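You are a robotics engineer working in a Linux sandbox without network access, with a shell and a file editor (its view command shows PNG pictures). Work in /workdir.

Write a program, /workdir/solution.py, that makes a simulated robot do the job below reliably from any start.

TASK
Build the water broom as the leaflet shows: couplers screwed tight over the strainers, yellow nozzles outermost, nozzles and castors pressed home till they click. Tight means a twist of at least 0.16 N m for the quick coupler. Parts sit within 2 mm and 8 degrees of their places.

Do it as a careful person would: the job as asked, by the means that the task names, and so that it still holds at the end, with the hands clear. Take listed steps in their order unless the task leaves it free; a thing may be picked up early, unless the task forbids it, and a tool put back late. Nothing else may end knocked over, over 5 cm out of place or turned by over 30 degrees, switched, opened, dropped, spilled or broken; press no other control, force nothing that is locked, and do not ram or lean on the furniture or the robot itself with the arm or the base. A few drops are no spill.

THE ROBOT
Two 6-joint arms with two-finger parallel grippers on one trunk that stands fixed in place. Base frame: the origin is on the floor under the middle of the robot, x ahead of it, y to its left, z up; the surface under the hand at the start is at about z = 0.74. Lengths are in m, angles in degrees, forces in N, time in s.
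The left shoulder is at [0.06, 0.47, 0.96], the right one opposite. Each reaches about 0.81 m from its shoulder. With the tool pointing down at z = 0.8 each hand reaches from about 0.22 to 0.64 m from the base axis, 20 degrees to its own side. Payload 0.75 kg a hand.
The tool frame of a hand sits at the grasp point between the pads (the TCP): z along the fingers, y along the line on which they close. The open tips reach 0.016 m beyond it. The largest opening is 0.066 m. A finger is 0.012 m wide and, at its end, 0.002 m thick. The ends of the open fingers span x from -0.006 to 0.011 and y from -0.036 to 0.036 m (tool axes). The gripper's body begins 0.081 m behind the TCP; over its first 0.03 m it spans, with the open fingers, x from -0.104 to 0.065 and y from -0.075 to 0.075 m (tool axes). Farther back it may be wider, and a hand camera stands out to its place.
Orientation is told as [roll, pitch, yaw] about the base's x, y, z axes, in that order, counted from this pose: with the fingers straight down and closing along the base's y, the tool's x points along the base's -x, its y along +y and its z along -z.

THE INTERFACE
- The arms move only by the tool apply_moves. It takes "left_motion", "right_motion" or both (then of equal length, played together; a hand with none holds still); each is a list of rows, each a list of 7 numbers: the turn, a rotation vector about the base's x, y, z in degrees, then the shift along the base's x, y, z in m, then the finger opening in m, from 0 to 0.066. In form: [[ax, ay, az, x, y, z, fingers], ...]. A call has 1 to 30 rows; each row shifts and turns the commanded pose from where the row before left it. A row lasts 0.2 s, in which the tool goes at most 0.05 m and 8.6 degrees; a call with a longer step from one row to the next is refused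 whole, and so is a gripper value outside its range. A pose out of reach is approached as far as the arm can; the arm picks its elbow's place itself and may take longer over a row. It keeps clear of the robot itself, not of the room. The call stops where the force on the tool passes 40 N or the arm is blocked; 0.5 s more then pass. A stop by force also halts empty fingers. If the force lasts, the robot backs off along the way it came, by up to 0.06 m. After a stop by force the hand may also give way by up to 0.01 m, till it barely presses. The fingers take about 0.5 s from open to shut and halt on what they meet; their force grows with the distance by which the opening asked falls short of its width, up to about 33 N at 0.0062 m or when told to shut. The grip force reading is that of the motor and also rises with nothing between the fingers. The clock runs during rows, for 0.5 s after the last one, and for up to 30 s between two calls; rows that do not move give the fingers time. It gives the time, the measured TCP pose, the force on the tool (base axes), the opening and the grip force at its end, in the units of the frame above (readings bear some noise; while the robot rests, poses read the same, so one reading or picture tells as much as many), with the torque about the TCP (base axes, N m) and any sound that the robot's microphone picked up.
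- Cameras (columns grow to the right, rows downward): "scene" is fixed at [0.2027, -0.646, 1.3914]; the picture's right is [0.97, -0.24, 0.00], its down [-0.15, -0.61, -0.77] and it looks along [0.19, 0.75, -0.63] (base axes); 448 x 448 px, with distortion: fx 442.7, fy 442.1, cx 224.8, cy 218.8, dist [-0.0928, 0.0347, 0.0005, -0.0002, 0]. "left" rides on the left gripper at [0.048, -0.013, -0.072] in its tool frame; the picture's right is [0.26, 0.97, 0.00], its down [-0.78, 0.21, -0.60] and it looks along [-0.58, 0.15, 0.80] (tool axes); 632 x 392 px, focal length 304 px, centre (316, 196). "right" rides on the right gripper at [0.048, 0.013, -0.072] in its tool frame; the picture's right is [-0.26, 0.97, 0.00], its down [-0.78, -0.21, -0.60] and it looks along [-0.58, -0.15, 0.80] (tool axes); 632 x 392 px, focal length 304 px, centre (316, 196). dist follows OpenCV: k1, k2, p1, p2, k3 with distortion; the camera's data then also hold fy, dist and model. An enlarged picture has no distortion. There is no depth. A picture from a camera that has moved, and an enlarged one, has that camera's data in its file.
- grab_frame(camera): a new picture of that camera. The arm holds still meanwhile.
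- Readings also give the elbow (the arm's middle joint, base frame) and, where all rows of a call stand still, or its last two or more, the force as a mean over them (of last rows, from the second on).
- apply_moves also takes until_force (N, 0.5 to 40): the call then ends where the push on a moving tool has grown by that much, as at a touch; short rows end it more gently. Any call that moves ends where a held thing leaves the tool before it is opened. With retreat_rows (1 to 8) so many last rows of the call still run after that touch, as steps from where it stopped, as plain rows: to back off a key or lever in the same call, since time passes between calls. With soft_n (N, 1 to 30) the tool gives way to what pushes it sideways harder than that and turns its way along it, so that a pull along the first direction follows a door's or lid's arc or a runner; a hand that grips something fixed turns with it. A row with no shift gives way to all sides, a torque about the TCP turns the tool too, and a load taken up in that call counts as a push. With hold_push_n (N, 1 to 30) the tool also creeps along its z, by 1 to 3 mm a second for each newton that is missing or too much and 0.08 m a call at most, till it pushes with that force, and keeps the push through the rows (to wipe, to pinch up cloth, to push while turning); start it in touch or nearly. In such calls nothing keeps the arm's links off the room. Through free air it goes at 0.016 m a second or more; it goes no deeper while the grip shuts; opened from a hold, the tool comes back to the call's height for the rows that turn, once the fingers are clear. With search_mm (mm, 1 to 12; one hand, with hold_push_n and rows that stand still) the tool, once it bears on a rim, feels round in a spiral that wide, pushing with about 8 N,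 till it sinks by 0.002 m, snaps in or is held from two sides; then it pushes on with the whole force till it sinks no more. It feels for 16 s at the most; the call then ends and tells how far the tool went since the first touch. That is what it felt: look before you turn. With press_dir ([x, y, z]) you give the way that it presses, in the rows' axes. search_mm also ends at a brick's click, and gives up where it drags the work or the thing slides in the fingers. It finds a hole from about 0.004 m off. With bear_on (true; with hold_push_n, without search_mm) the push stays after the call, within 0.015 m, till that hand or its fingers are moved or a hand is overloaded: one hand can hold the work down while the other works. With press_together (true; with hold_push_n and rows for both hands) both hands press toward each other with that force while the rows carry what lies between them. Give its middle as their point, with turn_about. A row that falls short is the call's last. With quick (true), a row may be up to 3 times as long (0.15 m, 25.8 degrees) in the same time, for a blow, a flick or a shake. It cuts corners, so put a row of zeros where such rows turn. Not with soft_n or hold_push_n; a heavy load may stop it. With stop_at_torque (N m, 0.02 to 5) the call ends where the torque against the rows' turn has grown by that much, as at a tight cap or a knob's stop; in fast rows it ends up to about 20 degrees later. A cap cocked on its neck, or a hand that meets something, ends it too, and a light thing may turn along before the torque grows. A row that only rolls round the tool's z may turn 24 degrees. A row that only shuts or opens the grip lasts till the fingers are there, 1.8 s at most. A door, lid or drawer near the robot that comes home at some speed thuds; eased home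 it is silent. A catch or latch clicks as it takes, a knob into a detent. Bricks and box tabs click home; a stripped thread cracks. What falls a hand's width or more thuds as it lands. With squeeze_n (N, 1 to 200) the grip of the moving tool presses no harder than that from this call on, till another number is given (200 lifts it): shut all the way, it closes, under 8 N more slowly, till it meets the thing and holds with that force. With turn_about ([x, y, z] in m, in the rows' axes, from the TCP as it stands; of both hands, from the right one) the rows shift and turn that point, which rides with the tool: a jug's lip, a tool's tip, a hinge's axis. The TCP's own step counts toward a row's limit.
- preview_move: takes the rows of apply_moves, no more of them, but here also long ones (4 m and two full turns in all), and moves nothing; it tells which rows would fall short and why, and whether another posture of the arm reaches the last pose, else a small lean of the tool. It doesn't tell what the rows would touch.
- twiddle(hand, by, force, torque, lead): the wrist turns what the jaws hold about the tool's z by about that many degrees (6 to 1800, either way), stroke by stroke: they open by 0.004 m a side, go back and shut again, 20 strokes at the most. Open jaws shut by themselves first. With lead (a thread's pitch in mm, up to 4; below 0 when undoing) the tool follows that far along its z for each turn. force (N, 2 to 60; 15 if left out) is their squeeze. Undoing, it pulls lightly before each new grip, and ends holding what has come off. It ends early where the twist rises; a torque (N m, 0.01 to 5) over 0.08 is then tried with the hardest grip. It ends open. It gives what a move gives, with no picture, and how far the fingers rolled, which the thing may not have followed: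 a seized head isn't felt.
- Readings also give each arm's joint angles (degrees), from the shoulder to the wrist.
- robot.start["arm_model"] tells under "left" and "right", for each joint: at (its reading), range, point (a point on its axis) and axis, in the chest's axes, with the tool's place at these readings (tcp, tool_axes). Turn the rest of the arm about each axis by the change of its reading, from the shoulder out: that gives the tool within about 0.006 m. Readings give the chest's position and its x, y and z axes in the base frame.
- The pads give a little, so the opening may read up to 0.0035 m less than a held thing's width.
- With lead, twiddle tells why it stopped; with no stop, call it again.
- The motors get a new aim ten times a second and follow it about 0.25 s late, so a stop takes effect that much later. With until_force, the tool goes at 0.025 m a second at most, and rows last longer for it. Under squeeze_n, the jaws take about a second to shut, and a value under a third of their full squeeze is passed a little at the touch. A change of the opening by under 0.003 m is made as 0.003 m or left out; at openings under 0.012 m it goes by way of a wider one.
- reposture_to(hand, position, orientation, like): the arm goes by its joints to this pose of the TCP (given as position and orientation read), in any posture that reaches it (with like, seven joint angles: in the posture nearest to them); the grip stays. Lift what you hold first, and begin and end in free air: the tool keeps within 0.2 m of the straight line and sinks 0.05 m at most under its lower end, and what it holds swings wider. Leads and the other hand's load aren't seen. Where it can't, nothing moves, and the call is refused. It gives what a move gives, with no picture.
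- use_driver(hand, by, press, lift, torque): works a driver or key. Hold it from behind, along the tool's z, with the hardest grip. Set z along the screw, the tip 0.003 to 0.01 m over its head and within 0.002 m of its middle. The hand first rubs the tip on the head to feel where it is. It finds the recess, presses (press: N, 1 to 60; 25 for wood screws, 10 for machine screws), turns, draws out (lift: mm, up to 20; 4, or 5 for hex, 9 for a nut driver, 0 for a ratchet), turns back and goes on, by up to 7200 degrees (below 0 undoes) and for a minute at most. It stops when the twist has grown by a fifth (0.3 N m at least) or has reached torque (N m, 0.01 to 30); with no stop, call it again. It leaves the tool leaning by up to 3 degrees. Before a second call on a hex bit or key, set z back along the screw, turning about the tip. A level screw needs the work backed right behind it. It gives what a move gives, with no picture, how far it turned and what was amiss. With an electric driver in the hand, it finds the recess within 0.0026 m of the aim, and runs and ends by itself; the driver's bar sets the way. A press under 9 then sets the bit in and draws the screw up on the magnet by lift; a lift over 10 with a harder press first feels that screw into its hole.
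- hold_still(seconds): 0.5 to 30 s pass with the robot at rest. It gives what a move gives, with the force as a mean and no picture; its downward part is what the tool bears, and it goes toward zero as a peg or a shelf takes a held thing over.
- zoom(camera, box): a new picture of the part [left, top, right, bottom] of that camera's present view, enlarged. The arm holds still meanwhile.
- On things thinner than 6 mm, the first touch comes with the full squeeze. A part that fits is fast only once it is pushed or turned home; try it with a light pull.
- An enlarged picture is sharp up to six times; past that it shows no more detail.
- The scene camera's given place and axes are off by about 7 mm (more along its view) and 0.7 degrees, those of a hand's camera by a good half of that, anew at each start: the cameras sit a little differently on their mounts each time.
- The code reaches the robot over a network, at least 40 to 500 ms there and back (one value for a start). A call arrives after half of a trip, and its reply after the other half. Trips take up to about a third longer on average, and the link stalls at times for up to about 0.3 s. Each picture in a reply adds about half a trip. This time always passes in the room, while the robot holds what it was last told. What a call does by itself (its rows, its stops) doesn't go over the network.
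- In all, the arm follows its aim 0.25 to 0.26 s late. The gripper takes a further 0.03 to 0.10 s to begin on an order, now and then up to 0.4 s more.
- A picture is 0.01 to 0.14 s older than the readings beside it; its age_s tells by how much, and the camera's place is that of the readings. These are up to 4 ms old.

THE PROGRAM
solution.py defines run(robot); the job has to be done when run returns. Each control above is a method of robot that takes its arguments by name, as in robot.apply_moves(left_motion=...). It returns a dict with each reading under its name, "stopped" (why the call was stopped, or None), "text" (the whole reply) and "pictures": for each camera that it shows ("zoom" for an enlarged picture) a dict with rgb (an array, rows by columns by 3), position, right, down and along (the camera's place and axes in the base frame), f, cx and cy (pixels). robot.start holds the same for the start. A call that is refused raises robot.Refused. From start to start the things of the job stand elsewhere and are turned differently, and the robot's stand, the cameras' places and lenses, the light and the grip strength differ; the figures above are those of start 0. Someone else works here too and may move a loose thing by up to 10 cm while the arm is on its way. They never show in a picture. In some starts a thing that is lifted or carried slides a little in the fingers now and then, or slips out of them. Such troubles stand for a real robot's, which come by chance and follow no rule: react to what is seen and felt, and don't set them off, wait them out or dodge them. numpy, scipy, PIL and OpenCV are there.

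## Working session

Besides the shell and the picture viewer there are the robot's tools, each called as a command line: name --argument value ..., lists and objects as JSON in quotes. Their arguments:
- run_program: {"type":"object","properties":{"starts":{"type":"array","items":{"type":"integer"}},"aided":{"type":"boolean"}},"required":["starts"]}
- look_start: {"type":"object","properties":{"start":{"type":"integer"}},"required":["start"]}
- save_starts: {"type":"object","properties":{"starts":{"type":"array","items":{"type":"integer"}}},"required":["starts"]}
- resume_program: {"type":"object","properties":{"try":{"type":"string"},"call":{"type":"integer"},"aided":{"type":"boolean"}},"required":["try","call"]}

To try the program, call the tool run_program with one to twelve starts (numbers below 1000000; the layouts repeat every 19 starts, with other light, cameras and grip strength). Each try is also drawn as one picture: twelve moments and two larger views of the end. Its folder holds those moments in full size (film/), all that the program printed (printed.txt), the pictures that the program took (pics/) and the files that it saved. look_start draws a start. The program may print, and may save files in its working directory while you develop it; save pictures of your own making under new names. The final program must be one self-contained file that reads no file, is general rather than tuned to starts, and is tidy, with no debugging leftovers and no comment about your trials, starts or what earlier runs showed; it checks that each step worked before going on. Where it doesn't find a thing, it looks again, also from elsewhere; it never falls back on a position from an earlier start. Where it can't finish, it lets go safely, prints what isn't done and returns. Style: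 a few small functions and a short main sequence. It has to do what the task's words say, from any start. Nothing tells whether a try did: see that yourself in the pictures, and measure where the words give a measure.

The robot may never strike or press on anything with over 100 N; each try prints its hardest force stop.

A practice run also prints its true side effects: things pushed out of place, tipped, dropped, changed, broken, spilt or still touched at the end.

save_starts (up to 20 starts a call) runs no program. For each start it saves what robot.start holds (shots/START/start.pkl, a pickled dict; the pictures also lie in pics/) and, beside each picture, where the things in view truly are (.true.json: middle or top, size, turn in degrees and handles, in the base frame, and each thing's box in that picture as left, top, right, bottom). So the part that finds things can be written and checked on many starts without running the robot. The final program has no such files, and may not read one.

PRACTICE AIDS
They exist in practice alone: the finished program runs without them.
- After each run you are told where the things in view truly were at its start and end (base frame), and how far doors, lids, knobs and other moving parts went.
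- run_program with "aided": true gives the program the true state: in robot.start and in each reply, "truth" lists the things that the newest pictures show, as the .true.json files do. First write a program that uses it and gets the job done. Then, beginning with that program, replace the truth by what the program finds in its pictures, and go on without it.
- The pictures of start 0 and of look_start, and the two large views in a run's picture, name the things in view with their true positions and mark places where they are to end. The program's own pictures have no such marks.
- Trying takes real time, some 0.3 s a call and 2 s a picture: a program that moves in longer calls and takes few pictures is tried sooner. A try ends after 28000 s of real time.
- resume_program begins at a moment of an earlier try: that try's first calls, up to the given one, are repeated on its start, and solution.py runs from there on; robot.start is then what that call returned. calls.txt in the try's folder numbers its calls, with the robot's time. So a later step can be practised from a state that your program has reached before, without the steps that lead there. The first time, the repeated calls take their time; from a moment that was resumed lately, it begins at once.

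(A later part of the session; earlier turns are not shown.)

```bash
cd /workdir && cat arm.py && cat scene.py
```

```text
from see import *


# ---------------------------------------------------------------- the arms

UPPER_ARM, FOREARM, HAND = 0.306, 0.300, 0.1997
WIDE = 0.066
SAG = 0.005
JOINT_LOW, JOINT_HIGH = np.array([-120, -50, 27, -172, 6, -172]), np.array([120, 78, 160, 172, 122, 172])
DOWN = np.diag([-1.0, 1, -1])
SLACK = np.array([0.3, 0.65, 0.3, 0.15, 0.15, 0.3]) * DEG
STIFFNESS, SHOULDER_FRICTION = np.array([150, 350, 380, 50, 55, 30]), np.array([0, 3.5, 0, 0, 0, 0])
TRUNK, TRUNK_RADIUS = np.array([-0.05, 0, -0.18]), 0.165
FIRST_DOUBT = np.r_[np.array([1, 0.7, 0.9, 2.5, 2, 2.5, 0.4, 0.4, 1.2]) * DEG, 0.025, 0.025, 0.004, spread(0.6, 2).diagonal()]
JITTER = np.array([0.1, 0.12, 0.12, 0.1, 0.1, 0.15]) * DEG


def forward(q):
    """The tool's pose from the shoulder."""
    R = turn(UP * q[0]) @ turn(EY * q[1])
    elbow = UPPER_ARM * R[:, 2]
    R = R @ turn(EY * q[2])
    wrist = elbow + FOREARM * R[:, 2]
    R = R @ turn(UP * q[3]) @ turn(EY * q[4]) @ turn(UP * q[5])
    return pose(wrist + HAND * R[:, 2], R)


def inverse(T):
    """The joint angles for a tool pose, with the elbow up and the wrist bent forward."""
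    v = T[:3, 3] - HAND * T[:3, 2]
    bend = np.arccos(np.clip((v @ v - UPPER_ARM ** 2 - FOREARM ** 2) / (2 * UPPER_ARM * FOREARM), -1, 1))
    lift = angle(v, UP) - np.arctan2(FOREARM * np.sin(bend), UPPER_ARM + FOREARM * np.cos(bend))
    waist = np.arctan2(v[1], v[0])
    R = (turn(UP * waist) @ turn(EY * (lift + bend))).T @ T[:3, :3]
    return np.array([waist, lift, bend, np.arctan2(R[1, 2], R[0, 2]), np.arccos(np.clip(R[2, 2], -1, 1)),
                     np.arctan2(R[2, 1], -R[2, 0])])


def tool_axes(azimuth, tilt):
    """The tool leaning from straight down toward azimuth, with its camera underneath."""
    return turn(UP * azimuth) @ turn(-EY * tilt) @ DOWN


def as_row(step, opening):
    return [*(step[:3] / DEG).tolist(), *step[3:].tolist(), opening]


class Arm:
    """One arm. Its poses are in the bench's frame. What its camera sees of the bench teaches it where its shoulder
    is (root), how its joints and its hand are off their readings (offsets, bias), and what error is left just now."""

    def __init__(self, robot, hand):
        self.robot, self.hand = robot, hand
        self.side = 1 if hand == "left" else -1
        self.shoulder = np.array([0.06, 0.47 * self.side, 0.96])
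        self.root, self.offsets, self.bias = pose(self.shoulder - UP * 0.74), np.zeros(6), np.eye(4)
        self.doubt, self.error, self.lag = np.diag(FIRST_DOUBT ** 2), np.zeros(6), np.zeros(6)
        self.opening, self.held, self.grip, self.parked, self.clicks = WIDE, None, None, False, 0
        self.table = None
        self.take_in(robot.start)
        self.aim = self.q
        first = Picture(robot.start["pictures"][hand])
        self.told_mount = inv(forward(self.q)) @ shifted(first.read, -self.shoulder)
        self.mount_share, self.mount = find_mount(first, self.told_mount, self.width)

    def take_in(self, reply):
        axes = Rotation.from_euler("xyz", reply[self.hand + "_orientation"], degrees=True).as_matrix() @ DOWN
        self.q = inverse(pose(reply[self.hand + "_position"] - self.shoulder, axes))
        self.width, self.reply = reply[self.hand + "_width"], reply

    @property
    def tool(self):
        return self.pose_at(self.q)

    @property
    def camera(self):
        return self.tool @ self.mount

    def pose_at(self, q):
        return nudged(self.root @ forward(q + self.offsets) @ self.bias, self.error)

    def joints(self, T):
        return inverse(inv(self.root) @ nudged(T, -self.error) @ inv(self.bias)) - self.offsets

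    def jacobian(self):
        tool = self.tool
        return np.array([gap(self.pose_at(self.q + d * 1e-4), tool) / 1e-4 for d in np.eye(6)]).T

    def sensitivity(self):
        """How the tool moves with the offsets, the root and the bias."""
        tool, by_root = self.tool, np.eye(6)
        by_root[3:, :3] = np.cross(np.eye(3), tool[:3, 3] - self.root[:3, 3]).T
        return np.c_[self.jacobian(), by_root, np.kron(np.eye(2), tool[:3, :3])]

    def sway(self):
        """How far the tool may be from where it is reckoned to be."""
        J = self.sensitivity()
        return np.linalg.cholesky(J @ self.doubt @ J.T + spread(0.6, 2) ** 2)

    def learn(self, tool, information=None):
        """Takes in where the tool was seen to be, by a Kalman step if the sighting's information is given."""
        self.error = np.zeros(6)
        if information is not None:
            J = self.sensitivity()
            noise = np.linalg.inv(information + np.eye(6)) + spread(0.5, 1.3) ** 2
            gain = self.doubt @ J.T @ np.linalg.inv(J @ self.doubt @ J.T + noise)
            step = gain @ gap(tool, self.tool)
            self.offsets, self.root = self.offsets + step[:6], nudged(self.root, step[6:12])
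            self.bias = self.bias @ nudged(np.eye(4), step[12:])
            self.doubt = self.doubt - gain @ J @ self.doubt + np.diag(FIRST_DOUBT ** 2) * 1e-4
        self.error = gap(tool, self.tool)

    def bearing(self, point):
        return np.arctan2(*(point - self.root[:3, 3])[1::-1])

    def ease(self, T):
        """How many degrees the joints keep from their limits, a stretched elbow and a straight wrist at T,
        or how many mm the gripper keeps from the trunk, whichever is less."""
        q = self.joints(T) / DEG
        out, _, up = (apply(T, BODY_CORNERS) - self.root[:3, 3] - TRUNK).T
        return min(np.minimum(q - JOINT_LOW, JOINT_HIGH - q).min(), (np.hypot(out, up.clip(0)).min() - TRUNK_RADIUS) / MM)

    def send(self, rows, **options):
        """Plays rows, and tells whether all were played. A stop leaves the aim where the hand is, which is too low."""
        self.parked = False
        for i in range(0, len(rows), 30):
            self.take_in(self.robot.apply_moves(**{self.hand + "_motion": rows[i:i + 30]}, **options))
            self.clicks += any(word in str(self.reply.get("heard")) for word in ("snap", "click"))
            if self.reply["stopped"]:
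                self.aim, self.lag = self.q, self.joints(shifted(self.tool, -UP * SAG)) - self.q
                return False
        return True

    def follow(self, path, rest=False, onward=False):
        """Goes through path, a list of joint angles, or of finger openings to take up on the way. Each aim leads
        by the joint's slack the way it is moving; with rest it is taken back at the end, lest the joint creep on.
        With onward it counts from the last aim, which a hand that bears on something has not reached."""
        q, lag, aims = self.aim if onward else self.q, self.lag, []
        aim, rows = forward(q + lag), []
        lag = lag.clip(-SLACK, SLACK)
        for step in path if np.ndim(path[0]) else [q] + path:
            if np.ndim(step):
                lag, q = np.where(np.abs(step - q) > 0.01 * DEG, np.sign(step - q) * SLACK, lag), step
            else:
                self.opening = float(step)
            aims.append((q + lag, self.opening))
        if rest:
            aims, lag = aims + [aims[-1], aims[-1], (q, self.opening)], 0 * lag
        for angles, opening in aims:
            step, aim = gap(forward(angles), aim), forward(angles)
            n = int(max(np.linalg.norm(step[:3]) / (8.5 * DEG), np.linalg.norm(step[3:]) / 0.049)) + 1
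            rows += [as_row(step / n, opening)] * n
        self.aim, self.lag = q, lag
        return self.send(rows)

    def seek(self):
        """Lowers a held part, feeling round for its hole, till it bears. A search that runs out keeps pushing;
        a stop on force ends that."""
        self.follow(self.line(shifted(self.tool, -UP * 0.004), 0.0021))
        if self.send([[0.0] * 7] * 10, hold_push_n=3, search_mm=4, press_dir=[0, 0, -1]):
            self.send([[0, 0, 0, 0, 0, -0.004, 0]] * 5, until_force=1)

    def load(self):
        """The torque and the force on the tool."""
        return np.r_[self.reply[self.hand + "_torque"], self.reply[self.hand + "_force"]]

    def bear(self, point, force, gain=0.7):
        """A step toward the motor torques that press straight down through point. Only the shoulder is given its
        friction on top, so the other joints stay put and the hand goes straight down."""
        wanted = np.r_[np.cross(point - self.tool[:3, 3], -UP), -UP] * force
        torques = self.jacobian().T @ (wanted + self.load()) + SHOULDER_FRICTION * (force > 0)
        before, self.aim = self.aim, self.aim + gain * torques / STIFFNESS
        step = gap(forward(self.aim + self.lag), forward(before + self.lag)) / 2
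        return self.send([as_row(step, self.opening)] * 2 + [as_row(0 * step, self.opening)] * 2)

    def twist(self, point):
        """The torque on the tool about the upright through point."""
        load = self.load()
        return (load[:3] + np.cross(self.tool[:3, 3] - point, load[3:]))[2]

    def line(self, T, step=0.02, start=None):
        """A straight path to T."""
        start = self.tool if start is None else start
        way = gap(T, start)
        n = int(max(np.linalg.norm(way[:3]) / (7 * DEG), np.linalg.norm(way[3:]) / step)) + 1
        return [self.joints(nudged(start, way * k / n)) for k in range(1, n + 1)]

    def swing(self, q0, q1):
        """A path by the joints from q0 to q1."""
        poses = [forward(q) for q in np.linspace(q0, q1, 9)]
        steps = np.array([gap(a, b) for a, b in zip(poses[1:], poses)])
        n = int(8 * max(np.linalg.norm(steps[:, :3], axis=1).max() / (8 * DEG),
                        np.linalg.norm(steps[:, 3:], axis=1).max() / 0.04)) + 1
        return list(np.linspace(q0, q1, n + 1)[1:])

    def travel(self, T, ceiling, opening=None):
        """A path to T that rises over the height ceiling, takes up the opening, crosses, and comes straight down."""
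        body = hand_points(self.opening)[::3]
        if self.held:
            body = np.r_[body, apply(self.grip, np.vstack(self.held.kind.shape.corners))]

        def shortfall(pose_):
            return max(0, ceiling - apply(pose_, body)[:, 2].min())

        up, over = (shifted(P, UP * shortfall(P)) for P in (self.tool, T))
        across = self.swing(self.joints(up), self.joints(over))
        for q in across[:-1]:
            P = self.pose_at(q)
            q[1] -= shortfall(P) / np.linalg.norm(P[:3, 3] - self.root[:3, 3])
        return self.line(up, 0.025) + [opening] * (opening is not None) + across + self.line(T, 0.02, over)

    def correction(self, T, tolerance):
        """How far off T the tool is, in tolerances, and the joint angles that should do better. A big joint
        steps too coarsely for small errors, so it is left alone where the others can do without it."""
        miss, J, options = gap(T, self.tool) / tolerance, self.jacobian() / tolerance[:, None], []
        for big in np.ndindex(2, 2, 2):
            A = J * np.r_[big, 1, 1, 1]
            step = np.linalg.solve(A.T @ A + np.eye(6) / (8 * DEG) ** 2, A.T @ miss)
            options.append((np.sum((miss - A @ step) ** 2) + np.sum((A * JITTER) ** 2), self.q + step))
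        return np.abs(miss).max(), min(options, key=lambda o: o[0])[1]

    def settle(self, T, tolerance, tries=5):
        for _ in range(tries):
            miss, q = self.correction(T, tolerance)
            if miss < 1:
                return True
            self.follow([q], rest=True)
        return self.correction(T, tolerance)[0] < 1

    def picture(self):
        pic = Picture(self.robot.grab_frame(camera=self.hand)["pictures"][self.hand])
        self.q = inverse(shifted(pic.read @ inv(self.told_mount), -self.shoulder))
        return pic

    def check_mount(self, pic):
        """Takes the camera's place on the gripper from this picture if it shows the fingertips better."""
        found = find_mount(pic, self.told_mount, self.width)
        self.mount_share, self.mount = max((self.mount_share, self.mount), found, key=lambda f: f[0])

    def enlarged(self, pic, point, radius):
        """An enlarged part of the present view pic, round a ball."""
        seen = apply(inv(self.camera), point)
        half = np.clip(radius * pic.f / max(seen[2], 0.02) / pic.size[1], 1 / 12, 1 / 2) * pic.size
        middle = np.clip(pic.project(seen), half, pic.size - half)
        box = [int(round(v)) for v in (*(middle - half), *(middle + half))]
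        return Picture(self.robot.zoom(camera=self.hand, box=box)["pictures"]["zoom"])
from arm import *


# ---------------------------------------------------------------- the parts and where they lie

Hold = collections.namedtuple("Hold", "height girth side roll trail", defaults=(0, 0))
ANY, ALONG_WHEEL, ACROSS_WHEEL = None, 0, np.pi / 2
HEADINGS = np.arange(24) * 15 * DEG


class Kind:
    """A sort of part. sizes are, in mm: its height, the height of the middle of its coloured solids, and the lowest
    that fingertips may reach when it is fitted. holds are the heights and radii at which it can be gripped, the
    side from which, and how far off its axis; it is fitted by the first, and a short part can also be taken by its
    ends. levels are the heights of its foot over the table: where it meets what takes it, where it
    comes to rest, and when it is home. rolls are the turns about its axis that make it look different.
    push is the hardest that it is pressed to make it click."""

    def __init__(self, name, colour, shape, coloured, sizes, holds, levels, rolls=(0,), push=0):
        self.name, self.colour, self.shape, self.rolls, self.push = name, colour, shape, np.array(rolls) * DEG, push
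        self.height, self.middle, self.low = np.array(sizes) * MM
        self.mouth, self.rest, self.home = np.array(levels) * MM
        self.coloured = [shape.corners[k] for k in coloured]
        self.holds = [Hold(height * MM, girth * MM, side, 0, sum(off) * MM) for height, girth, side, *off in holds]
        if self.height < 0.04:
            self.holds += [Hold(self.height / 2, self.height / 2, ANY, roll * DEG) for roll in (-90, 90)]

    def lowest(self, T):
        return apply(T, np.vstack(self.shape.corners))[:, 2].min()

    def resting(self, point, azimuth, tilt, roll):
        """Its pose on a level surface with its middle over point."""
        R = turn(UP * azimuth) @ turn(EY * tilt) @ turn(UP * roll)
        return pose(point - R[:, 2] * [1, 1, 0] * self.middle - UP * self.lowest(pose(R=R)), R)


STRAINER = Kind("strainer", "blue", strainer_shape(), [1], (20, 15, 11.5), [(16, 6.7, ANY)], (PORT_TOP, 33.8, 33.8))
COUPLER = Kind("coupler", "brass", coupler_shape(), [0, 1, 2], (35.5, 18, 15), [(26, 12.85, ANY), (6.5, 13.8, ANY)],
               (54, 37.6, BAR_TOP), (0, 20, 40))
YELLOW, GREEN = (Kind(colour + " nozzle", colour, nozzle_shape(), [1], (26, 19.5, 15), [(20.5, 10.5, ANY), (3, 5.5, ANY)],
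                      (68.5, 61.5, 55.5), push=22) for colour in ("yellow", "green"))
SPACER = Kind("spacer", "red", spacer_shape(), [0], (14, 7, 2.5), [(7, 10.9, ANY)], (PIN_TOP, BAR_TOP, BAR_TOP))
CASTOR = Kind("castor", "black", castor_shape(), [0, 1, 2], (67, 33, 2),
              [(11, 10.9, ACROSS_WHEEL), (11, 10.9, ALONG_WHEEL), (48, 19, ACROSS_WHEEL, 3), (42, 11.4, ALONG_WHEEL)],
              (PIN_TOP, 47.6, 46.5), (0, 90, 180, 270), push=28)
KINDS = {STRAINER: 4, COUPLER: 4, YELLOW: 2, GREEN: 2, SPACER: 2, CASTOR: 2}
BENCH, SURROUNDINGS = bench_shape(), surroundings_shape()
PLACE = np.eye(4)
TABLE, AREA = ((-0.305, 0.055), (-0.29, 0.44)), ((-0.32, 0.06), (-0.4, 0.46))
NEXT_TABLE = np.array([(x, y, 0) for x in (-0.25, 0.2) for y in (-0.296, -0.5)])
TOPS = (BAR_TOP, -15, 15, -1, 169), (17, -181, -89, 33, 217), (6.3, -36, 36, -1, 190), (0, -999, 999, -1, 999)
POSSIBLE, LIKELY, SURE = 0.55, 0.8, 0.97


def colours(pic, table):
    """A mask for each colour of part, judged against the table's colour under the same light."""
    r, g, b = np.moveaxis(np.log(pic.smooth + 6) - table, 2, 0)
    warm = (g - b > 0.22) & (r - g > -0.4)
    return {"blue": (b - g + 0.6 * (r - g) > 0.3) & (g - r > 0.3), "red": r - g > 0.4, "brass": warm,
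            "green": (g - r > 0.75) & (g - b > 0.05), "yellow": warm & (g - b > 0.6),
            "black": (r < -0.9) & (np.abs(b - g - 0.33) < 0.25) & (np.abs(g - r - 0.3) < 0.25)}


def evidence(pic, kind, T, share, mask, free):
    """How well a fitted pose explains the picture: by its edges, and by the colour within its outline."""
    covered = outline(pic, kind.coloured, T)
    near = outline(pic, kind.shape.corners, T, grow=int(2 * MM * pic.f / T[2, 3]))
    rim = outline(pic, kind.shape.corners, T, grow=int(5 * MM * pic.f / T[2, 3])) & ~near
    inside = (mask & covered & free).sum() / max((covered & free).sum(), 1)
    return share + 0.4 * min(inside, 0.6) - 0.5 * (mask & rim & free).sum() / max((rim & free).sum(), 1)


def fit_part(pics, camera, kind, T, freedom, screens, rough=True):
    """Fits a part, starting from the pose T. Gives the pose, the share of edge points found and their number."""
    centre = pose(UP * kind.height / 2)
    T, share, count, _ = fit(pics, [(kind.shape, inv(centre))], inv(camera) @ T @ centre, freedom, screens, rough)
    return camera @ T @ inv(centre), share, count


def recognise(pic, camera, kinds, point, table, free, screens):
    """The evidence for, kind and pose of the part that an enlarged picture most likely shows over point."""
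    masks, results = colours(pic, table), [(0, None, None)]
    sigma = 1.3 * MM * pic.f / np.linalg.norm(point - camera[:3, 3])

    def try_out(kind, T):
        T, share, count = fit_part([pic], camera, kind, T, spread(8, 2.5), screens)
        if kind is SPACER and T[2, 2] - 0.3 * T[0, 2] < 0:
            T = T @ pose(UP * kind.height, DOWN)
        if count > 40:
            results.append((evidence(pic, kind, inv(camera) @ T, share, masks[kind.colour], free), kind, T))

    def try_tilt(kind, place, tilt, count):
        reach = 0.35 * kind.height + 4 * MM
        shifts = grid((-reach, reach), (-reach, reach), 1.2 * MM + kind.height / 50)
        turns = itertools.product(HEADINGS, kind.rolls) if tilt % 180 else [(0, a) for a in HEADINGS]
        poses = [kind.resting(place, azimuth, tilt * DEG, roll) for azimuth, roll in turns]
        for T in likeliest(pic, camera, kind.shape, poses, shifts, free, count, sigma):
            try_out(kind, T)

    for kind, (tilt, count) in itertools.product(kinds, ((90, 4), (0, 1), (180, 1))):
        try_tilt(kind, point, tilt, count)
    for tilt, kind in itertools.product((70, 110, 50, 130), kinds):
        if max(r[0] for r in results) < 0.88:
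            try_tilt(kind, point * [1, 1, 0], tilt, 2)
    for size in (18, 36, 18, 10):
        best, kind, T = max(results, key=lambda r: r[0])
        if kind is None or best > (SURE if size < 30 else LIKELY):
            continue
        for axis in np.r_[np.eye(3), -np.eye(3)]:
            try_out(kind, about(apply(T, UP * kind.height / 2), T[:3, :3] @ axis * size * DEG) @ T)
    return max(results, key=lambda r: r[0])


class Part:
    """A part at the pose T, with the evidence for it and the tool poses in which taking it has failed."""

    def __init__(self, kind, T, score=1.0):
        self.kind, self.T, self.score, self.seated, self.failed, self.moves = kind, T, score, False, [], 0
        self.hold = kind.holds[0]

    @property
    def centre(self):
        return apply(self.T, UP * self.kind.height / 2)

    def distance(self, point):
        return np.linalg.norm((self.centre - point)[:2])

    def ground(self, eye):
        """Moves the pose along the line of sight from eye, if a few mm will set it on what lies under it."""
        rise, sight = support(self.centre)[2] - self.kind.lowest(self.T), eye - self.centre
        if abs(rise) < 5 * MM:
            self.T = shifted(self.T, sight * rise / sight[2])
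        return self


def support(point):
    """The point of the bar, a plate, the fixture or the table that lies under point."""
    x, y = np.clip([point[0] / MM, abs(point[1]) / MM], -900, 900)
    return np.r_[point[:2], next(z * MM for z, x0, x1, y0, y1 in TOPS if x0 < x < x1 and y0 < y < y1)]


class View:
    """A picture from a hand's camera. The bench's edges in it show where the camera truly is."""

    def __init__(self, arm, parts):
        self.arm, self.pic = arm, arm.picture()
        self.fingers = (fingers_shape(arm.width), inv(arm.mount), MM)
        self.fixed = [(BENCH, PLACE)] + [(p.kind.shape, p.T) for p in parts if p.seated]
        sway, rng = arm.sway(), np.random.default_rng(0)
        fits = [self.fit_bench([self.pic], arm.tool, sway)]
        while len(fits) < 12 and max(f[0] for f in fits) < 0.7 and fits[0][1] > 100:
            fits.append(self.fit_bench([self.pic], nudged(arm.tool, 1.5 * sway @ rng.normal(size=6)), sway))
        self.share, self.count, tool, information = max(fits, key=lambda f: f[0] * (f[1] > 120))
        self.sure = self.share > 0.62 and self.count > 120
        self.moved = len(fits), gap(tool, arm.tool)
        if self.sure:
            arm.learn(tool, information)

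    def fit_bench(self, pics, tool, sway, rough=True, margin=2 * MM):
        """Fits the tool's pose by the bench. Gives the share of edge points found, their number, pose, information."""
        arm, here = self.arm, pose(tool[:3, 3])
        T = inv(tool @ arm.mount) @ here
        axes = np.kron(np.eye(2), T[:3, :3])
        held = [(arm.held.kind.shape, inv(arm.mount) @ arm.grip, margin)] if arm.held else []
        T, share, count, information = fit(pics, [(shape, inv(here) @ A) for shape, A in self.fixed], T, axes @ sway,
                                           [self.fingers] + held, rough)
        return share, count, here @ inv(T) @ inv(arm.mount), axes.T @ information @ axes

    def refine(self, pic):
        """Sharpens the tool's pose by an enlarged picture."""
        if self.sure:
            self.share, self.count, tool, _ = self.fit_bench([self.pic, pic], self.arm.tool, spread(0.4, 1), False, 0.6 * MM)
            self.arm.learn(tool)

    def free(self, pic):
        return ~outline(pic, self.fingers[0].corners, self.fingers[1], int(pic.f / 70))

    def screens(self, part=None):
        """What may hide a part."""
        things = [(shape, T) for shape, T in self.fixed if part is None or T is not part.T]
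        return [self.fingers] + [(shape, inv(self.arm.camera) @ T, -MM) for shape, T in things]

    def table_colour(self):
        pic, T = self.pic, inv(self.arm.camera)
        pts = apply(T, grid(*TABLE, 0.008))
        uv = pic.project(pts[pts[:, 2] > 0.02])
        uv = uv[pic.inside(uv)]
        bare = self.free(pic) & ~outline(pic, BENCH.corners + SURROUNDINGS.corners, T)
        colour = np.log(np.array([pic.smooth[v, u] for u, v in uv.astype(int) if bare[v, u]]).reshape(-1, 3) + 6)
        if len(colour) > 20:
            self.arm.table = np.median(colour, 0)
        return self.arm.table

    def spots(self):
        """The colours and places of the patches that may be parts."""
        pic, camera = self.pic, self.arm.camera
        T, found = inv(camera), []
        masks = colours(pic, self.table_colour())
        free = self.free(pic) & ~outline(pic, SURROUNDINGS.corners, T)
        for shape, seat in self.fixed[1:]:
            free &= ~outline(pic, shape.corners, T @ seat, 4)
        tops = [corners[corners[:, 2] > 0.016] for corners in BENCH.corners if corners[:, 0].min() < -0.15]
        masks["black"] &= ~outline(pic, BENCH.corners, T, 1) | outline(pic, tops, T)
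        masks["green"] &= ~outline(pic, [NEXT_TABLE], T)
        scale = pic.f * MM / camera[2, 3] * 0.85
        for colour, size, least in (("blue", 4, 0.1), ("red", 7, 0.15), ("green", 6, 0.15), ("brass", 8, 0.15),
                                    ("black", 15, 0.13)):
            blur = cv2.GaussianBlur((masks[colour] & free).astype(np.float32), (0, 0), size * scale)
            for v, u in np.argwhere((blur > least) & (blur == cv2.dilate(blur, np.ones((int(3 * size * scale) | 1,) * 2)))):
                ray = camera[:3, :3] @ pic.ray((u, v))
                hits = [support(camera[:3, 3] + ray * ((z + 14) * MM - camera[2, 3]) / ray[2]) for z, *_ in TOPS]
                point = next(hit for hit, (z, *_) in zip(hits, TOPS) if hit[2] >= z * MM)
                inside = all(lo < x < hi for x, (lo, hi) in zip(point, AREA))
                if inside and ray[2] < -0.7 * np.linalg.norm(ray):
                    found.append((colour, point))
        return found

    def identify(self, kinds, point):
        size = max(kind.height for kind in kinds)
        pic = self.arm.enlarged(self.pic, point + UP * 0.012, 0.6 * size + 0.012)
        return recognise(pic, self.arm.camera, kinds, point, self.arm.table, self.free(pic), self.screens())

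    def locate(self, pic, part, poses, freedom, enough=LIKELY):
        """Fits a part to an enlarged picture from the poses in turn. Gives the best fit's evidence and pose."""
        camera, free, best = self.arm.camera, self.free(pic), (0, poses[0])
        mask = colours(pic, self.arm.table)[part.kind.colour]
        for T in poses:
            T, share, count = fit_part([pic], camera, part.kind, T, freedom, self.screens(part))
            score = evidence(pic, part.kind, inv(camera) @ T, share, mask, free) * (count > 40)
            best = max(best, (score, T), key=lambda b: b[0])
            if score > enough:
                break
        return best

    def shows(self, point, radius):
        """Whether a ball is wholly in sight."""
        uv = self.pic.project(apply(inv(self.arm.camera), point + circle(radius, 0, 12)))
        return self.pic.inside(uv).all() and self.free(self.pic)[tuple(uv.astype(int).T[::-1])].all()
```

```bash
cd /workdir && cat plan.py; cat sm.sh lg.sh
```

```text
from scene import *


# ---------------------------------------------------------------- choosing grasps

class Obstacles:
    """The table, the bench and some parts, as convex solids."""

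    def __init__(self, parts):
        things = [(BENCH, PLACE), (SURROUNDINGS, PLACE)] + [(p.kind.shape, p.T) for p in parts]
        self.planes = [planes @ inv(T) for shape, T in things for planes in shape.solids]
        corners = [apply(T, c) for shape, T in things for c in shape.corners]
        self.lo, self.hi = (np.array([f(c, 0) for c in corners]) + d for f, d in ((np.min, -0.012), (np.max, 0.012)))

    def room(self, T, opening, back=0.0):
        """The least room, up to a few mm, that the gripper has at T and as it backs off from there."""
        pts, margin = hand_cloud(round(opening, 4), back)
        pts = apply(T, pts)
        room = np.minimum(pts[:, 2] + MM - margin, 5 * MM).min()
        for k in np.flatnonzero(((self.lo < pts.max(0)) & (self.hi > pts.min(0))).all(1)):
            near = ((pts > self.lo[k]) & (pts < self.hi[k])).all(1)
            if near.any():
                planes = self.planes[k]
                room = min(room, ((pts[near] @ planes[:, :3].T + planes[:, 3]).max(1) - margin[near]).min())
        return room


@functools.lru_cache(None)
def hand_cloud(opening, back):
    """The gripper's points, with those that it sweeps when it backs off, and the margin that each should keep."""
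    pts = hand_points(opening)
    margin = 1.5 * MM + 0.03 * (0.016 - pts[:, 2])
    if back:
        return np.r_[pts, pts[::2] - UP * back], np.r_[margin, margin[::2]]
    return pts, margin


Grasp = collections.namedtuple("Grasp", "merit arm hold tilt G opening")
Move = collections.namedtuple("Move", "merit part grasp direct")
DEPTHS = 9 * MM, 6.5 * MM, 4 * MM
BACK_OFF = 0.04
SEATING_TILTS = np.array([25, 33, 40, 46, 52, 57, 62]) * DEG
CARRYING_TILTS = np.array([0, 15, -15, 30, -30, 45, 55, 70, -70, 90, -90, 110, -110, 125, -125, 135, -135, 145]) * DEG
GOOD, POOR = 2.0, 0.3


def pinching(point, azimuth, tilt, depth):
    """The tool's pose with point so deep between the fingertips."""
    return pose(point, tool_axes(azimuth, tilt)) @ pose(UP * (depth - 0.016))


def grasp_pose(kind, hold, tilt, depth, around):
    """The tool in the part's frame, tilted against its axis, with the fingertips clear of the part's ends."""
    tips = [tool_axes(around, tilt)[2] @ [x * MM, 0, depth] for x in (-4.3, 6)]
    height = hold.height
    if abs(tilt) < 70 * DEG and hold is kind.holds[0]:
        height = max(height, kind.low - min(tips))
    elif abs(tilt) > 105 * DEG:
        height = min(height, kind.height - 2.5 * MM - max(tips))
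    return pinching((hold.trail, 0, height), around, tilt, depth) @ pose(R=turn(UP * hold.roll))


def snug(kind, G, girth):
    """Whether the fingers can shut to girth without meeting the part anywhere else."""
    return kind.shape.distance(apply(G, hand_cloud(round(2 * girth, 4), 0)[0])).min() > -MM


def usable(arm, T):
    """The arm's ease at T and on the way to it, where the tool points down enough."""
    if T[2, 2] > -np.cos(66 * DEG) or abs(T[2, 1]) > 0.45:
        return -1
    hover, ease = T @ pose(-UP * BACK_OFF), 99
    for P, rise, grace in ((T, 0, 0), (hover, 0, 0), (T, 0.05, 1), (hover, 0.05, 3), (T, 0.12, 5)):
        if ease > 0:
            ease = min(ease, arm.ease(shifted(P, UP * rise)) + grace)
    return ease


def merit(ease, room):
    return min(ease, 12) / 12 + min(room, 4 * MM) / (2 * MM) - 3 * (room < 0)


def grasps(arm, part, hold, obstacles, tilts):
    """The best way to take a part by a hold for each of the tilts. In a tight place the hand may be off centre."""
    kind, T, found = part.kind, part.T, []
    arounds = np.arctan2(-T[2, 1], -T[2, 0]) + np.arange(30) * 12 * DEG
    if hold.side is not ANY:
        arounds = arounds[np.abs(np.sin(arounds - hold.side)) < 0.37]
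    dodges = [side * d for side in (-1, 1) for d in [EY * 2 * MM] + [EX * 4 * MM] * bool(hold.roll)]

    def rate(G, opening, worth):
        room = obstacles.room(T @ G, opening, BACK_OFF)
        repeats = sum(np.linalg.norm(gap(T @ G, F)[:3]) < 14 * DEG for F in part.failed)
        return Grasp(worth + merit(ease, room) - 3 * abs((T @ G)[2, 1]) - repeats, arm, hold, tilt, G, opening), room

    for tilt in [np.pi / 2] if hold.roll else tilts:
        options = []
        for around in arounds:
            ease = usable(arm, T @ grasp_pose(kind, hold, tilt, DEPTHS[0], around))
            for depth, spare in itertools.product(DEPTHS, (12 * MM, 7 * MM)) if ease > 0 else ():
                G, opening = grasp_pose(kind, hold, tilt, depth, around), 2 * hold.girth + spare
                worth = (depth + spare / 2 - 15 * MM) / (6 * MM)
                grasp, room = rate(G, opening, worth)
                options.append((grasp, G))
                if -7 * MM < room < MM and spare < 8 * MM and depth < DEPTHS[0]:
                    options += [(rate(G @ pose(d), opening, worth - 0.5)[0], G) for d in dodges]
                if room > 3 * MM or room < -14 * MM:
                    break
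        options.sort(key=lambda o: -o[0].merit)
        found += itertools.islice((grasp for grasp, G in options if snug(kind, G, hold.girth)), 1)
    return found


def setting(grasp, poses, obstacles):
    """The merit of the best of the poses to set a part down in, and that pose."""
    options = [(-99, None)]
    for T in poses:
        ease = usable(grasp.arm, T @ grasp.G)
        if ease > 0:
            options.append((merit(ease, obstacles.room(T @ grasp.G, 2 * grasp.hold.girth + 8 * MM, BACK_OFF)) + ease / 100, T))
    return max(options, key=lambda o: o[0])


def seatings(kind, y, step=15):
    """A part's poses on the seat at y. A castor's wheel lies along the bar."""
    turns = (90, -90) if kind is CASTOR else range(0, 360, step)
    return [pose((0, y * MM, kind.home), turn(UP * a * DEG)) for a in turns]


def rests(kind, grasp, point):
    """The poses in which a held part can be left over point, standing or lying. Where the fingertips reach lower
    than the part, it is let go a little over the surface."""
    tips = apply(grasp.G, hand_cloud(round(2 * grasp.hold.girth, 4), 0)[0])
    roll = -np.arctan2(grasp.G[1, 2], grasp.G[0, 2])
    ways = [(np.pi / 2, roll, 5 * MM)] + [(0, 0, 2 * MM)] * (kind not in (YELLOW, GREEN))
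    for (tilt, roll, drop), azimuth in itertools.product(ways, HEADINGS[::2]):
        T = kind.resting(point, azimuth, tilt, roll)
        yield shifted(T, UP * np.clip(point[2] + 3.5 * MM - apply(T, tips)[:, 2].min(), 0, drop))


class Planner:
    """Finds the next move that brings a part of some kind to the seat at y: straight there, by a resting place
    from which it can be taken in a better way or by the other arm, or by first moving a part that is in the way."""

    def __init__(self, arms, parts, kind, y):
        self.arms, self.parts, self.kind, self.y = arms, parts, kind, y

    def tilts(self):
        """For each arm, the tilts with which it can reach the seat."""
        kind, hold, fitted = self.kind, self.kind.holds[0], self.round_seat([p for p in self.parts if p.seated])
        arounds = [0] if hold.side is ANY else hold.side + np.array([-20, 0, 20]) * DEG

        def reaches(arm, tilt, around):
            grasp = Grasp(0, arm, hold, tilt, grasp_pose(kind, hold, tilt, DEPTHS[0], around), 0)
            return setting(grasp, seatings(kind, self.y), fitted)[0] > 0

        return {arm: [tilt for tilt in SEATING_TILTS if any(reaches(arm, tilt, a) for a in arounds)] for arm in self.arms}

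    def round_seat(self, parts):
        return Obstacles([p for p in parts if not p.seated or p.distance(EY * self.y * MM) > 0.01])

    def others(self, *parts):
        return [p for p in self.parts if p not in parts]

    def direct(self, part, others):
        best, obstacles, at_seat = Move(-99, part, None, True), Obstacles(others), self.round_seat(others)
        for arm in self.arms:
            for grasp in grasps(arm, part, self.kind.holds[0], obstacles, self.tilts[arm]):
                if 1.1 * grasp.merit + 0.3 > best.merit:
                    worth = setting(grasp, seatings(self.kind, self.y), at_seat)[0]
                    worth = min(worth, grasp.merit) + 0.1 * (worth + grasp.merit) - 0.5 * grasp.tilt
                    best = max(best, Move(worth, part, grasp, True), key=lambda m: m.merit)
        return best

    def resting_places(self, kind, others):
        """Some level, free places apart from each other, the roomiest first."""
        size, chosen = 0.6 * kind.height + 0.008, []
        places = [support(p) for p in grid((-0.235, -0.1), (-0.2, 0.26), 0.02)]
        flat = [p for p in places if all(support(p + d)[2] == p[2] for d in circle(size, 0, 8))
                and (p[2] == 0 or (p[0] > -0.14 and abs(p[1]) < 0.16 and kind is not CASTOR))]
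        space = [min([o.distance(p) - o.kind.height / 2 for o in others] + [0.08]) for p in flat]
        middle = np.mean([arm.root[1, 3] for arm in self.arms])
        for p, room in sorted(zip(flat, space), key=lambda f: 0.1 * abs(f[0][1] - middle) - f[1]):
            if room > size and all(np.linalg.norm(p - c) > 0.05 for c in chosen):
                chosen.append(p)
        return chosen[:8]

    def rest(self, part, firsts):
        """Of the grasps firsts, the one with which a part can best be left somewhere and taken on from there.
        Gives the merit, the grasp and the pose to leave the part in."""
        others, best = self.others(part), (-99, None, None)
        obstacles = Obstacles(others)
        for point in self.resting_places(part.kind, others):
            onward = {}
            for grasp in firsts:
                for T in rests(part.kind, grasp, point) if grasp.merit > best[0] + 0.1 else ():
                    worth = min(grasp.merit, setting(grasp, [T], obstacles)[0])
                    if worth > best[0] + 0.1:
                        left = Part(part.kind, shifted(T, UP * (point[2] - part.kind.lowest(T))))
                        way = tuple(T[:3, 2].round(2)), part.kind is CASTOR and tuple(T[:3, 1].round())
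                        if way not in onward:
                            onward[way] = self.direct(left, others).merit if part.kind is self.kind else 9
                        anyhow = -1 - 2 * part.moves - abs(T[0, 2])
                        best = max(best, (min(worth, max(onward[way], anyhow)), grasp, T), key=lambda b: b[0])
            if best[0] > min(GOOD, max(g.merit for g in firsts) - 0.2):
                break
        return best

    def carrying(self, part, others):
        """A few good grasps to carry a part with, by its other holds too if the first will not do."""
        obstacles, found = Obstacles(others), []
        for hold in part.kind.holds:
            if max([g.merit for g in found], default=0) < 1:
                found += [g for arm in self.arms for g in grasps(arm, part, hold, obstacles, CARRYING_TILTS)]
        found.sort(key=lambda g: 0.3 * (part.T @ g.G)[2, 2] - g.merit)
        return found[:6] + [g for g in found[6:] if g.merit > found[0].merit - 2]

    def relay(self, part):
        firsts = self.carrying(part, self.others(part))
        worth, grasp, _ = self.rest(part, firsts) if firsts else (-99, None, None)
        return Move(worth, part, grasp, False)

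    def clearing(self, part):
        """The moves that take a neighbour out of a part's way."""
        def ease(*gone):
            return max([g.merit for g in self.carrying(part, self.others(part, *gone))], default=-99)

        now = ease()
        for other in self.others(part) if now < POOR else ():
            if not other.seated and other.distance(part.centre) < 0.09:
                freed = ease(other)
                if freed > now + 1.5:
                    move = self.relay(other)
                    yield move._replace(merit=min(move.merit, freed) - 0.3)

    def best(self):
        def worth(move):
            return move.merit - 0.8 * (not move.direct) - 0.4 * len(move.part.failed) - 2 * (move.part.score < LIKELY)

        loose = [p for p in self.parts if not p.seated]
        loose = [p for p in loose if p.distance(EY * self.y * MM) < 0.016] or [p for p in loose if p.kind is self.kind]
        moves = [self.direct(part, self.others(part)) if part.kind is self.kind else self.relay(part) for part in loose]
        for part in loose:
            if max(map(worth, moves)) < GOOD - 1:
                moves.append(self.relay(part))
        for part in loose:
            if max(m.merit for m in moves) < POOR:
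                moves += self.clearing(part)
        return max((m for m in moves if m.grasp), key=worth, default=None)


# ---------------------------------------------------------------- choosing how to turn a coupler

TURNING_OPENING = 0.037


class Sweep:
    """The headings lo to hi, in degrees, through which an arm can swing round a coupler that it holds at point.
    It comes and goes at the heading door."""

    def __init__(self, arm, point, tilt, depth):
        self.arm, self.point, self.tilt, self.depth = arm, point, tilt, depth
        self.lo = self.hi = self.door = None

    def at(self, azimuth, sunk=0.0):
        return pinching(self.point - UP * sunk, azimuth * DEG, self.tilt * DEG, self.depth)

    def path(self, start, end, sunk=0.0):
        steps = np.linspace(0, 1, int(abs(end - start) / 8) + 2)[1:]
        return [self.arm.joints(self.at(start + k * (end - start), k * sunk)) for k in steps]


def sweeps(arms, point, depth, ease, obstacles):
    for arm, tilt in itertools.product(arms, range(30, 67, 4)):
        sweep = Sweep(arm, point, tilt, depth)

        def clear(azimuth, back=0.0):
            T = sweep.at(azimuth)
            return arm.ease(T) > ease and obstacles.room(T, TURNING_OPENING, back) > -1.5 * MM

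        for good, azimuths in itertools.groupby(range(-120, 121, 4), clear):
            azimuths = list(azimuths)
            doors = {a: min(usable(arm, sweep.at(a)), 14) - abs(a) / 30 for a in azimuths if good and clear(a, BACK_OFF)
                     and usable(arm, sweep.at(a)) > 1 and arm.ease(sweep.at(a) @ pose(-UP * BACK_OFF)) > 3}
            if doors:
                found = Sweep(arm, point, tilt, depth)
                found.lo, found.hi, found.door = azimuths[0], azimuths[-1], max(doors, key=doors.get)
                yield found
#!/bin/bash
# sm.sh NNN: summary of each start
for d in runs/$1_start*; do echo "== $d: $(grep END $d/say.txt | cut -c1-60) moves $(grep -c '] move ' $d/say.txt)"; grep "MISHAP\|STUCK\|Traceback" $d/say.txt | sed 's/^\[\([0-9]*\) [0-9]*\] MISHAP \(the \)\?/\1 /' | awk '{n=$1; $1=""; a[$0]=a[$0]" "n} END{for(k in a) print "  "k":"a[k]}' | cut -c1-150; done
#!/bin/bash
# lg.sh RUN [from_call] [to_call] [width]: compact log
awk -v a=${2:-0} -v b=${3:-99999} '{n=substr($1,2)+0; if(n>=a&&n<=b)print}' runs/$1/say.txt | grep -v "  spot\|  go \|  stroke\|TEXT stopped in row\|stops so far" | sed 's/ TEXT the//; s/tool went since the first touch//; s/  */ /g; s/\[ /[/g; s/ \]/]/g' | cut -c1-${4:-150}
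```

```bash
cd /workdir && ls runs | tail -20; grep -n "move castor" runs/036_start61/say.txt; n=$(grep "move castor" runs/036_start61/say.txt | head -1 | sed 's/^\[\([0-9]*\).*/\1/'); ./lg.sh 036_start61 $n 9999 190 | head -90; ls runs/036_start61 | head -30
```

```text
031_start50
031_start51
031_start55
031_start56
032_start0
033_start57
033_start58
033_start60
033_start61
033_start62
033_start63
033_start67
033_start69
033_start71
033_start72
033_start73
033_start75
034_start61
035_start61
036_start61
125:[698 1524] move castor [-158.7 -133.5   29.3] [ 0.9 -0.4 -0. ] right tilt 52 direct True merit 2.69
152:[734 1593] move castor [-114.2    5.9   12.1] [-0.8 -0.6 -0. ] left tilt 90 direct False merit -0.13
162:[754 1637] move castor [-236.3    0.2   13.4] [0. 1. 0.] left tilt 46 direct True merit 2.86
[698 1524] look spacer 1.08 [-0.2 -0.1 -0. -1.5 0.4 0.3] at [1.2 149.5 32.] [-0.1 0. 10.] bench True 0.79 871 1 [-0.2 0.1 0.1 -0.4 -0.3 -0.8]
[698 1524] done spacer 150
[698 1524] move castor [-158.7 -133.5 29.3] [0.9 -0.4 -0.] right tilt 52 direct True merit 2.69
[702 1533] look castor 1.1 [-0.7 -0.3 0. -1.1 -1.3 -0.3] at [-190.9 -122.3 30.4] [9.3 -3.7 -0.3] bench True 0.78 189 1 [0. 0.2 -0.2 0.1 -0.1 1.]
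[706 1540] settled [-0.2 0.2 1.3 -1. 0.1 0.4] [-1.5 0.8 -1.]
[707 1542] width 21.3 want 21.8
[710 1543] inhand 1.08 [-1. -0.1 0.7 -0.8 0.3 -0.6] w 21.3 bench False 0.97 89 1 [-0.1 0.1 0. -0. 0. 0.3]
[713 1549] inhand 1.12 [0.6 -0.2 0.4 -0.2 -0.1 0.2] w 21.3 bench True 0.78 282 1 [0.3 -1.2 0.4 0.5 -0.2 -0.1]
[713 1549] foot [2. 0.3 17.] lean 1.3 [-0.4 -0.4 -2.1]
[715 1553] aligned [-0.1 0.6 -1.3 -0.2 0.3 0.2]
[717 1572] right : [-0.0007, -0.0009, -0.0005]
[720 1573] inhand 1.11 [0.2 0.2 0.1 0.4 0.1 -0.4] w 21.3 bench True 0.71 426 1 [-0.2 0.7 -0.5 0.9 0.2 -0.1]
[720 1573] foot [1.1 -0.4 -18.4] lean 1.3 [0.7 -0.2 2.2]
[721 1576] width 21.1 want 21.8
[722 1577] push 2 [-0.3 0.4 0.5] [-0.1 0.6 -0.2 -1.6 0.2 -1.2] None
[723 1579] push 4 [-1. 0.5 5.7] [-0.4 0.5 0.1 -1.3 0.3 -1.7] None
[724 1580] push 6 [-2.6 -1.8 10.8] [-0.5 0.4 0.3 -1.1 0.5 -1.8] None
[725 1581] push 8 [-1.9 -0.7 10.6] [-0.4 0.6 0.1 -1. 0.5 -1.8] None
[726 1583] push 10 [-3.4 -1.5 14.1] [-0.4 0.1 0.1 -0.8 0.6 -2.] None
[727 1584] push 12 [-1.2 -1.5 15.1] [-0.5 0.1 -0.1 -0.9 0.5 -2.] None
[728 1586] push 14 [0.3 0.3 15.3] [-0.8 0. -0.1 -1. 0.3 -2.2] None
[729 1587] push 16 [-1.9 -1.7 18.5] [-0.8 -0.2 -0.1 -1. 0.5 -2.2] None
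[730 1589] TEXT heard: snap
[730 1589] push 18 [-3.3 -0.9 21.] [-0.7 -0.3 -0.1 -0.9 0.6 -3.4] snap
[734 1593] look castor 1.19 [-0.3 0.3 2.1 -0. 0.2 -1.3] at [1.1 -150.2 46.2] [-0.2 0. 10.] bench True 0.7 671 10 [-0. -0. 0.1 -1.1 -0.1 -0.7]
[734 1593] done castor -150
[734 1593] move castor [-114.2 5.9 12.1] [-0.8 -0.6 -0.] left tilt 90 direct False merit -0.13
[738 1608] look castor 1.02 [-0.6 0.3 -0.2 -1. -1.5 -1.1] at [-87.3 22.8 12.1] [-8.4 -5.5 -0.2] bench True 0.91 479 1 [0.1 0.2 0.1 -0.2 -0.3 0.6]
[742 1614] settled [0.1 0.7 -1.1 -0.3 0.1 0.3] [0.6 -0.3 0.4]
[743 1616] width 38.2 want 38.0
[746 1617] inhand 0.99 [0. -0.7 1.6 0.7 1. 0.1] w 38.2 bench True 0.92 460 1 [-0.1 -0. 0. 0.3 -0.4 -0.1]
[746 1617] put down castor [-235. -33. 13.6] [0. 1. 0.] 3.02
[750 1629] inhand 1.09 [-0.1 0.1 0. 0. -0. -0.1] w 38.2 bench False 0.86 95 1 [-0.4 -0.1 0.1 -0.7 -0.7 0.4]
[753 1634] down [0.2 0.2 -0.1 -1.3 -0.3 -0.3] [1. -1.1 1.4]
[754 1637] move castor [-236.3 0.2 13.4] [0. 1. 0.] left tilt 46 direct True merit 2.86
[757 1642] look castor 1.06 [-1.6 11.1 0.7 3.6 0.7 0.5] at [-232.7 -32.6 13.8] [-0.1 10. -0.2] bench True 0.93 172 1 [-0.1 -0.2 0. -0.2 -0.3 0.8]
[759 1647] settled [0.2 -0.1 -1.4 -0.7 0.3 -0.7] [-1.4 -0.6 0.5]
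[760 1649] width 21.1 want 21.8
[763 1651] inhand 1.12 [0.1 0.8 -0.5 2.3 -0.3 -0.4] w 21.1 bench True 0.91 146 1 [-0. -0. 0.1 -0.2 -0.2 -0.2]
[766 1657] inhand 1.1 [-0.2 -0.2 -0.3 -0.2 0. 0.2] w 21.1 bench True 0.75 415 1 [-0.2 -0.1 -0.4 -0. 1.8 -0.6]
[766 1657] foot [1.2 -0.9 18.9] lean 3.2 [0. -0.4 -0.6]
[770 1664] aligned [0.6 -0.2 4.3 -0.1 0.1 0.8]
[772 1676] left : [-0.0005, 0.0029, -0.0175]
[774 1676] inhand 1.1 [0.1 0.4 0.1 0.2 -0. -0.2] w 21.1 bench True 0.74 539 1 [-0.1 -0.9 -0.1 -0.2 -0.1 0.2]
[774 1676] foot [1.2 0.8 -18.5] lean 1.5 [-0.4 0. 0.5]
[775 1679] width 21.1 want 21.8
[776 1681] push 2 [0.3 -0.8 4.] [-0. 0.3 -0. -0.9 -0. -0.9] None
[777 1682] push 4 [-0.6 -0.2 4.] [-0.1 0.2 0.1 -0.8 0.1 -0.9] None
[778 1684] push 6 [0.1 2.1 7.9] [0. 0.3 -0.1 -0.8 0.1 -1.1] None
[779 1685] push 8 [-1.5 0.6 11.5] [0.6 -0. -0.1 -0.5 0.1 -1.3] None
[780 1686] push 10 [-3.8 0.8 13.8] [0.6 -0.1 0.2 -0.4 0.2 -1.4] None
[781 1688] push 12 [-3.6 0.4 15.7] [0.7 0. 0.1 -0.2 0.1 -1.5] None
[782 1689] push 14 [-0.8 0.6 16.2] [0.6 -0.1 0. -0.2 0.1 -1.6] None
[783 1690] push 16 [-1.2 -0.6 18.7] [0.7 -0.1 -0.1 -0.3 0.1 -1.7] None
[784 1692] TEXT heard: snap
[784 1692] push 18 [-0.9 1.7 21.1] [0.9 -0.3 -0.1 -0.6 -0.1 -2.5] snap
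[788 1696] look castor 1.13 [0.7 -0.3 0.4 0. -0.4 -1.5] at [1.2 150.4 46.] [-0.2 0.1 10.] bench True 0.73 689 1 [0.1 0.1 0.6 -0.1 -0.6 -0.8]
[788 1696] done castor 150
calls.txt
film
film.png
log.pk
pics
printed.txt
say.txt
solution.py
```

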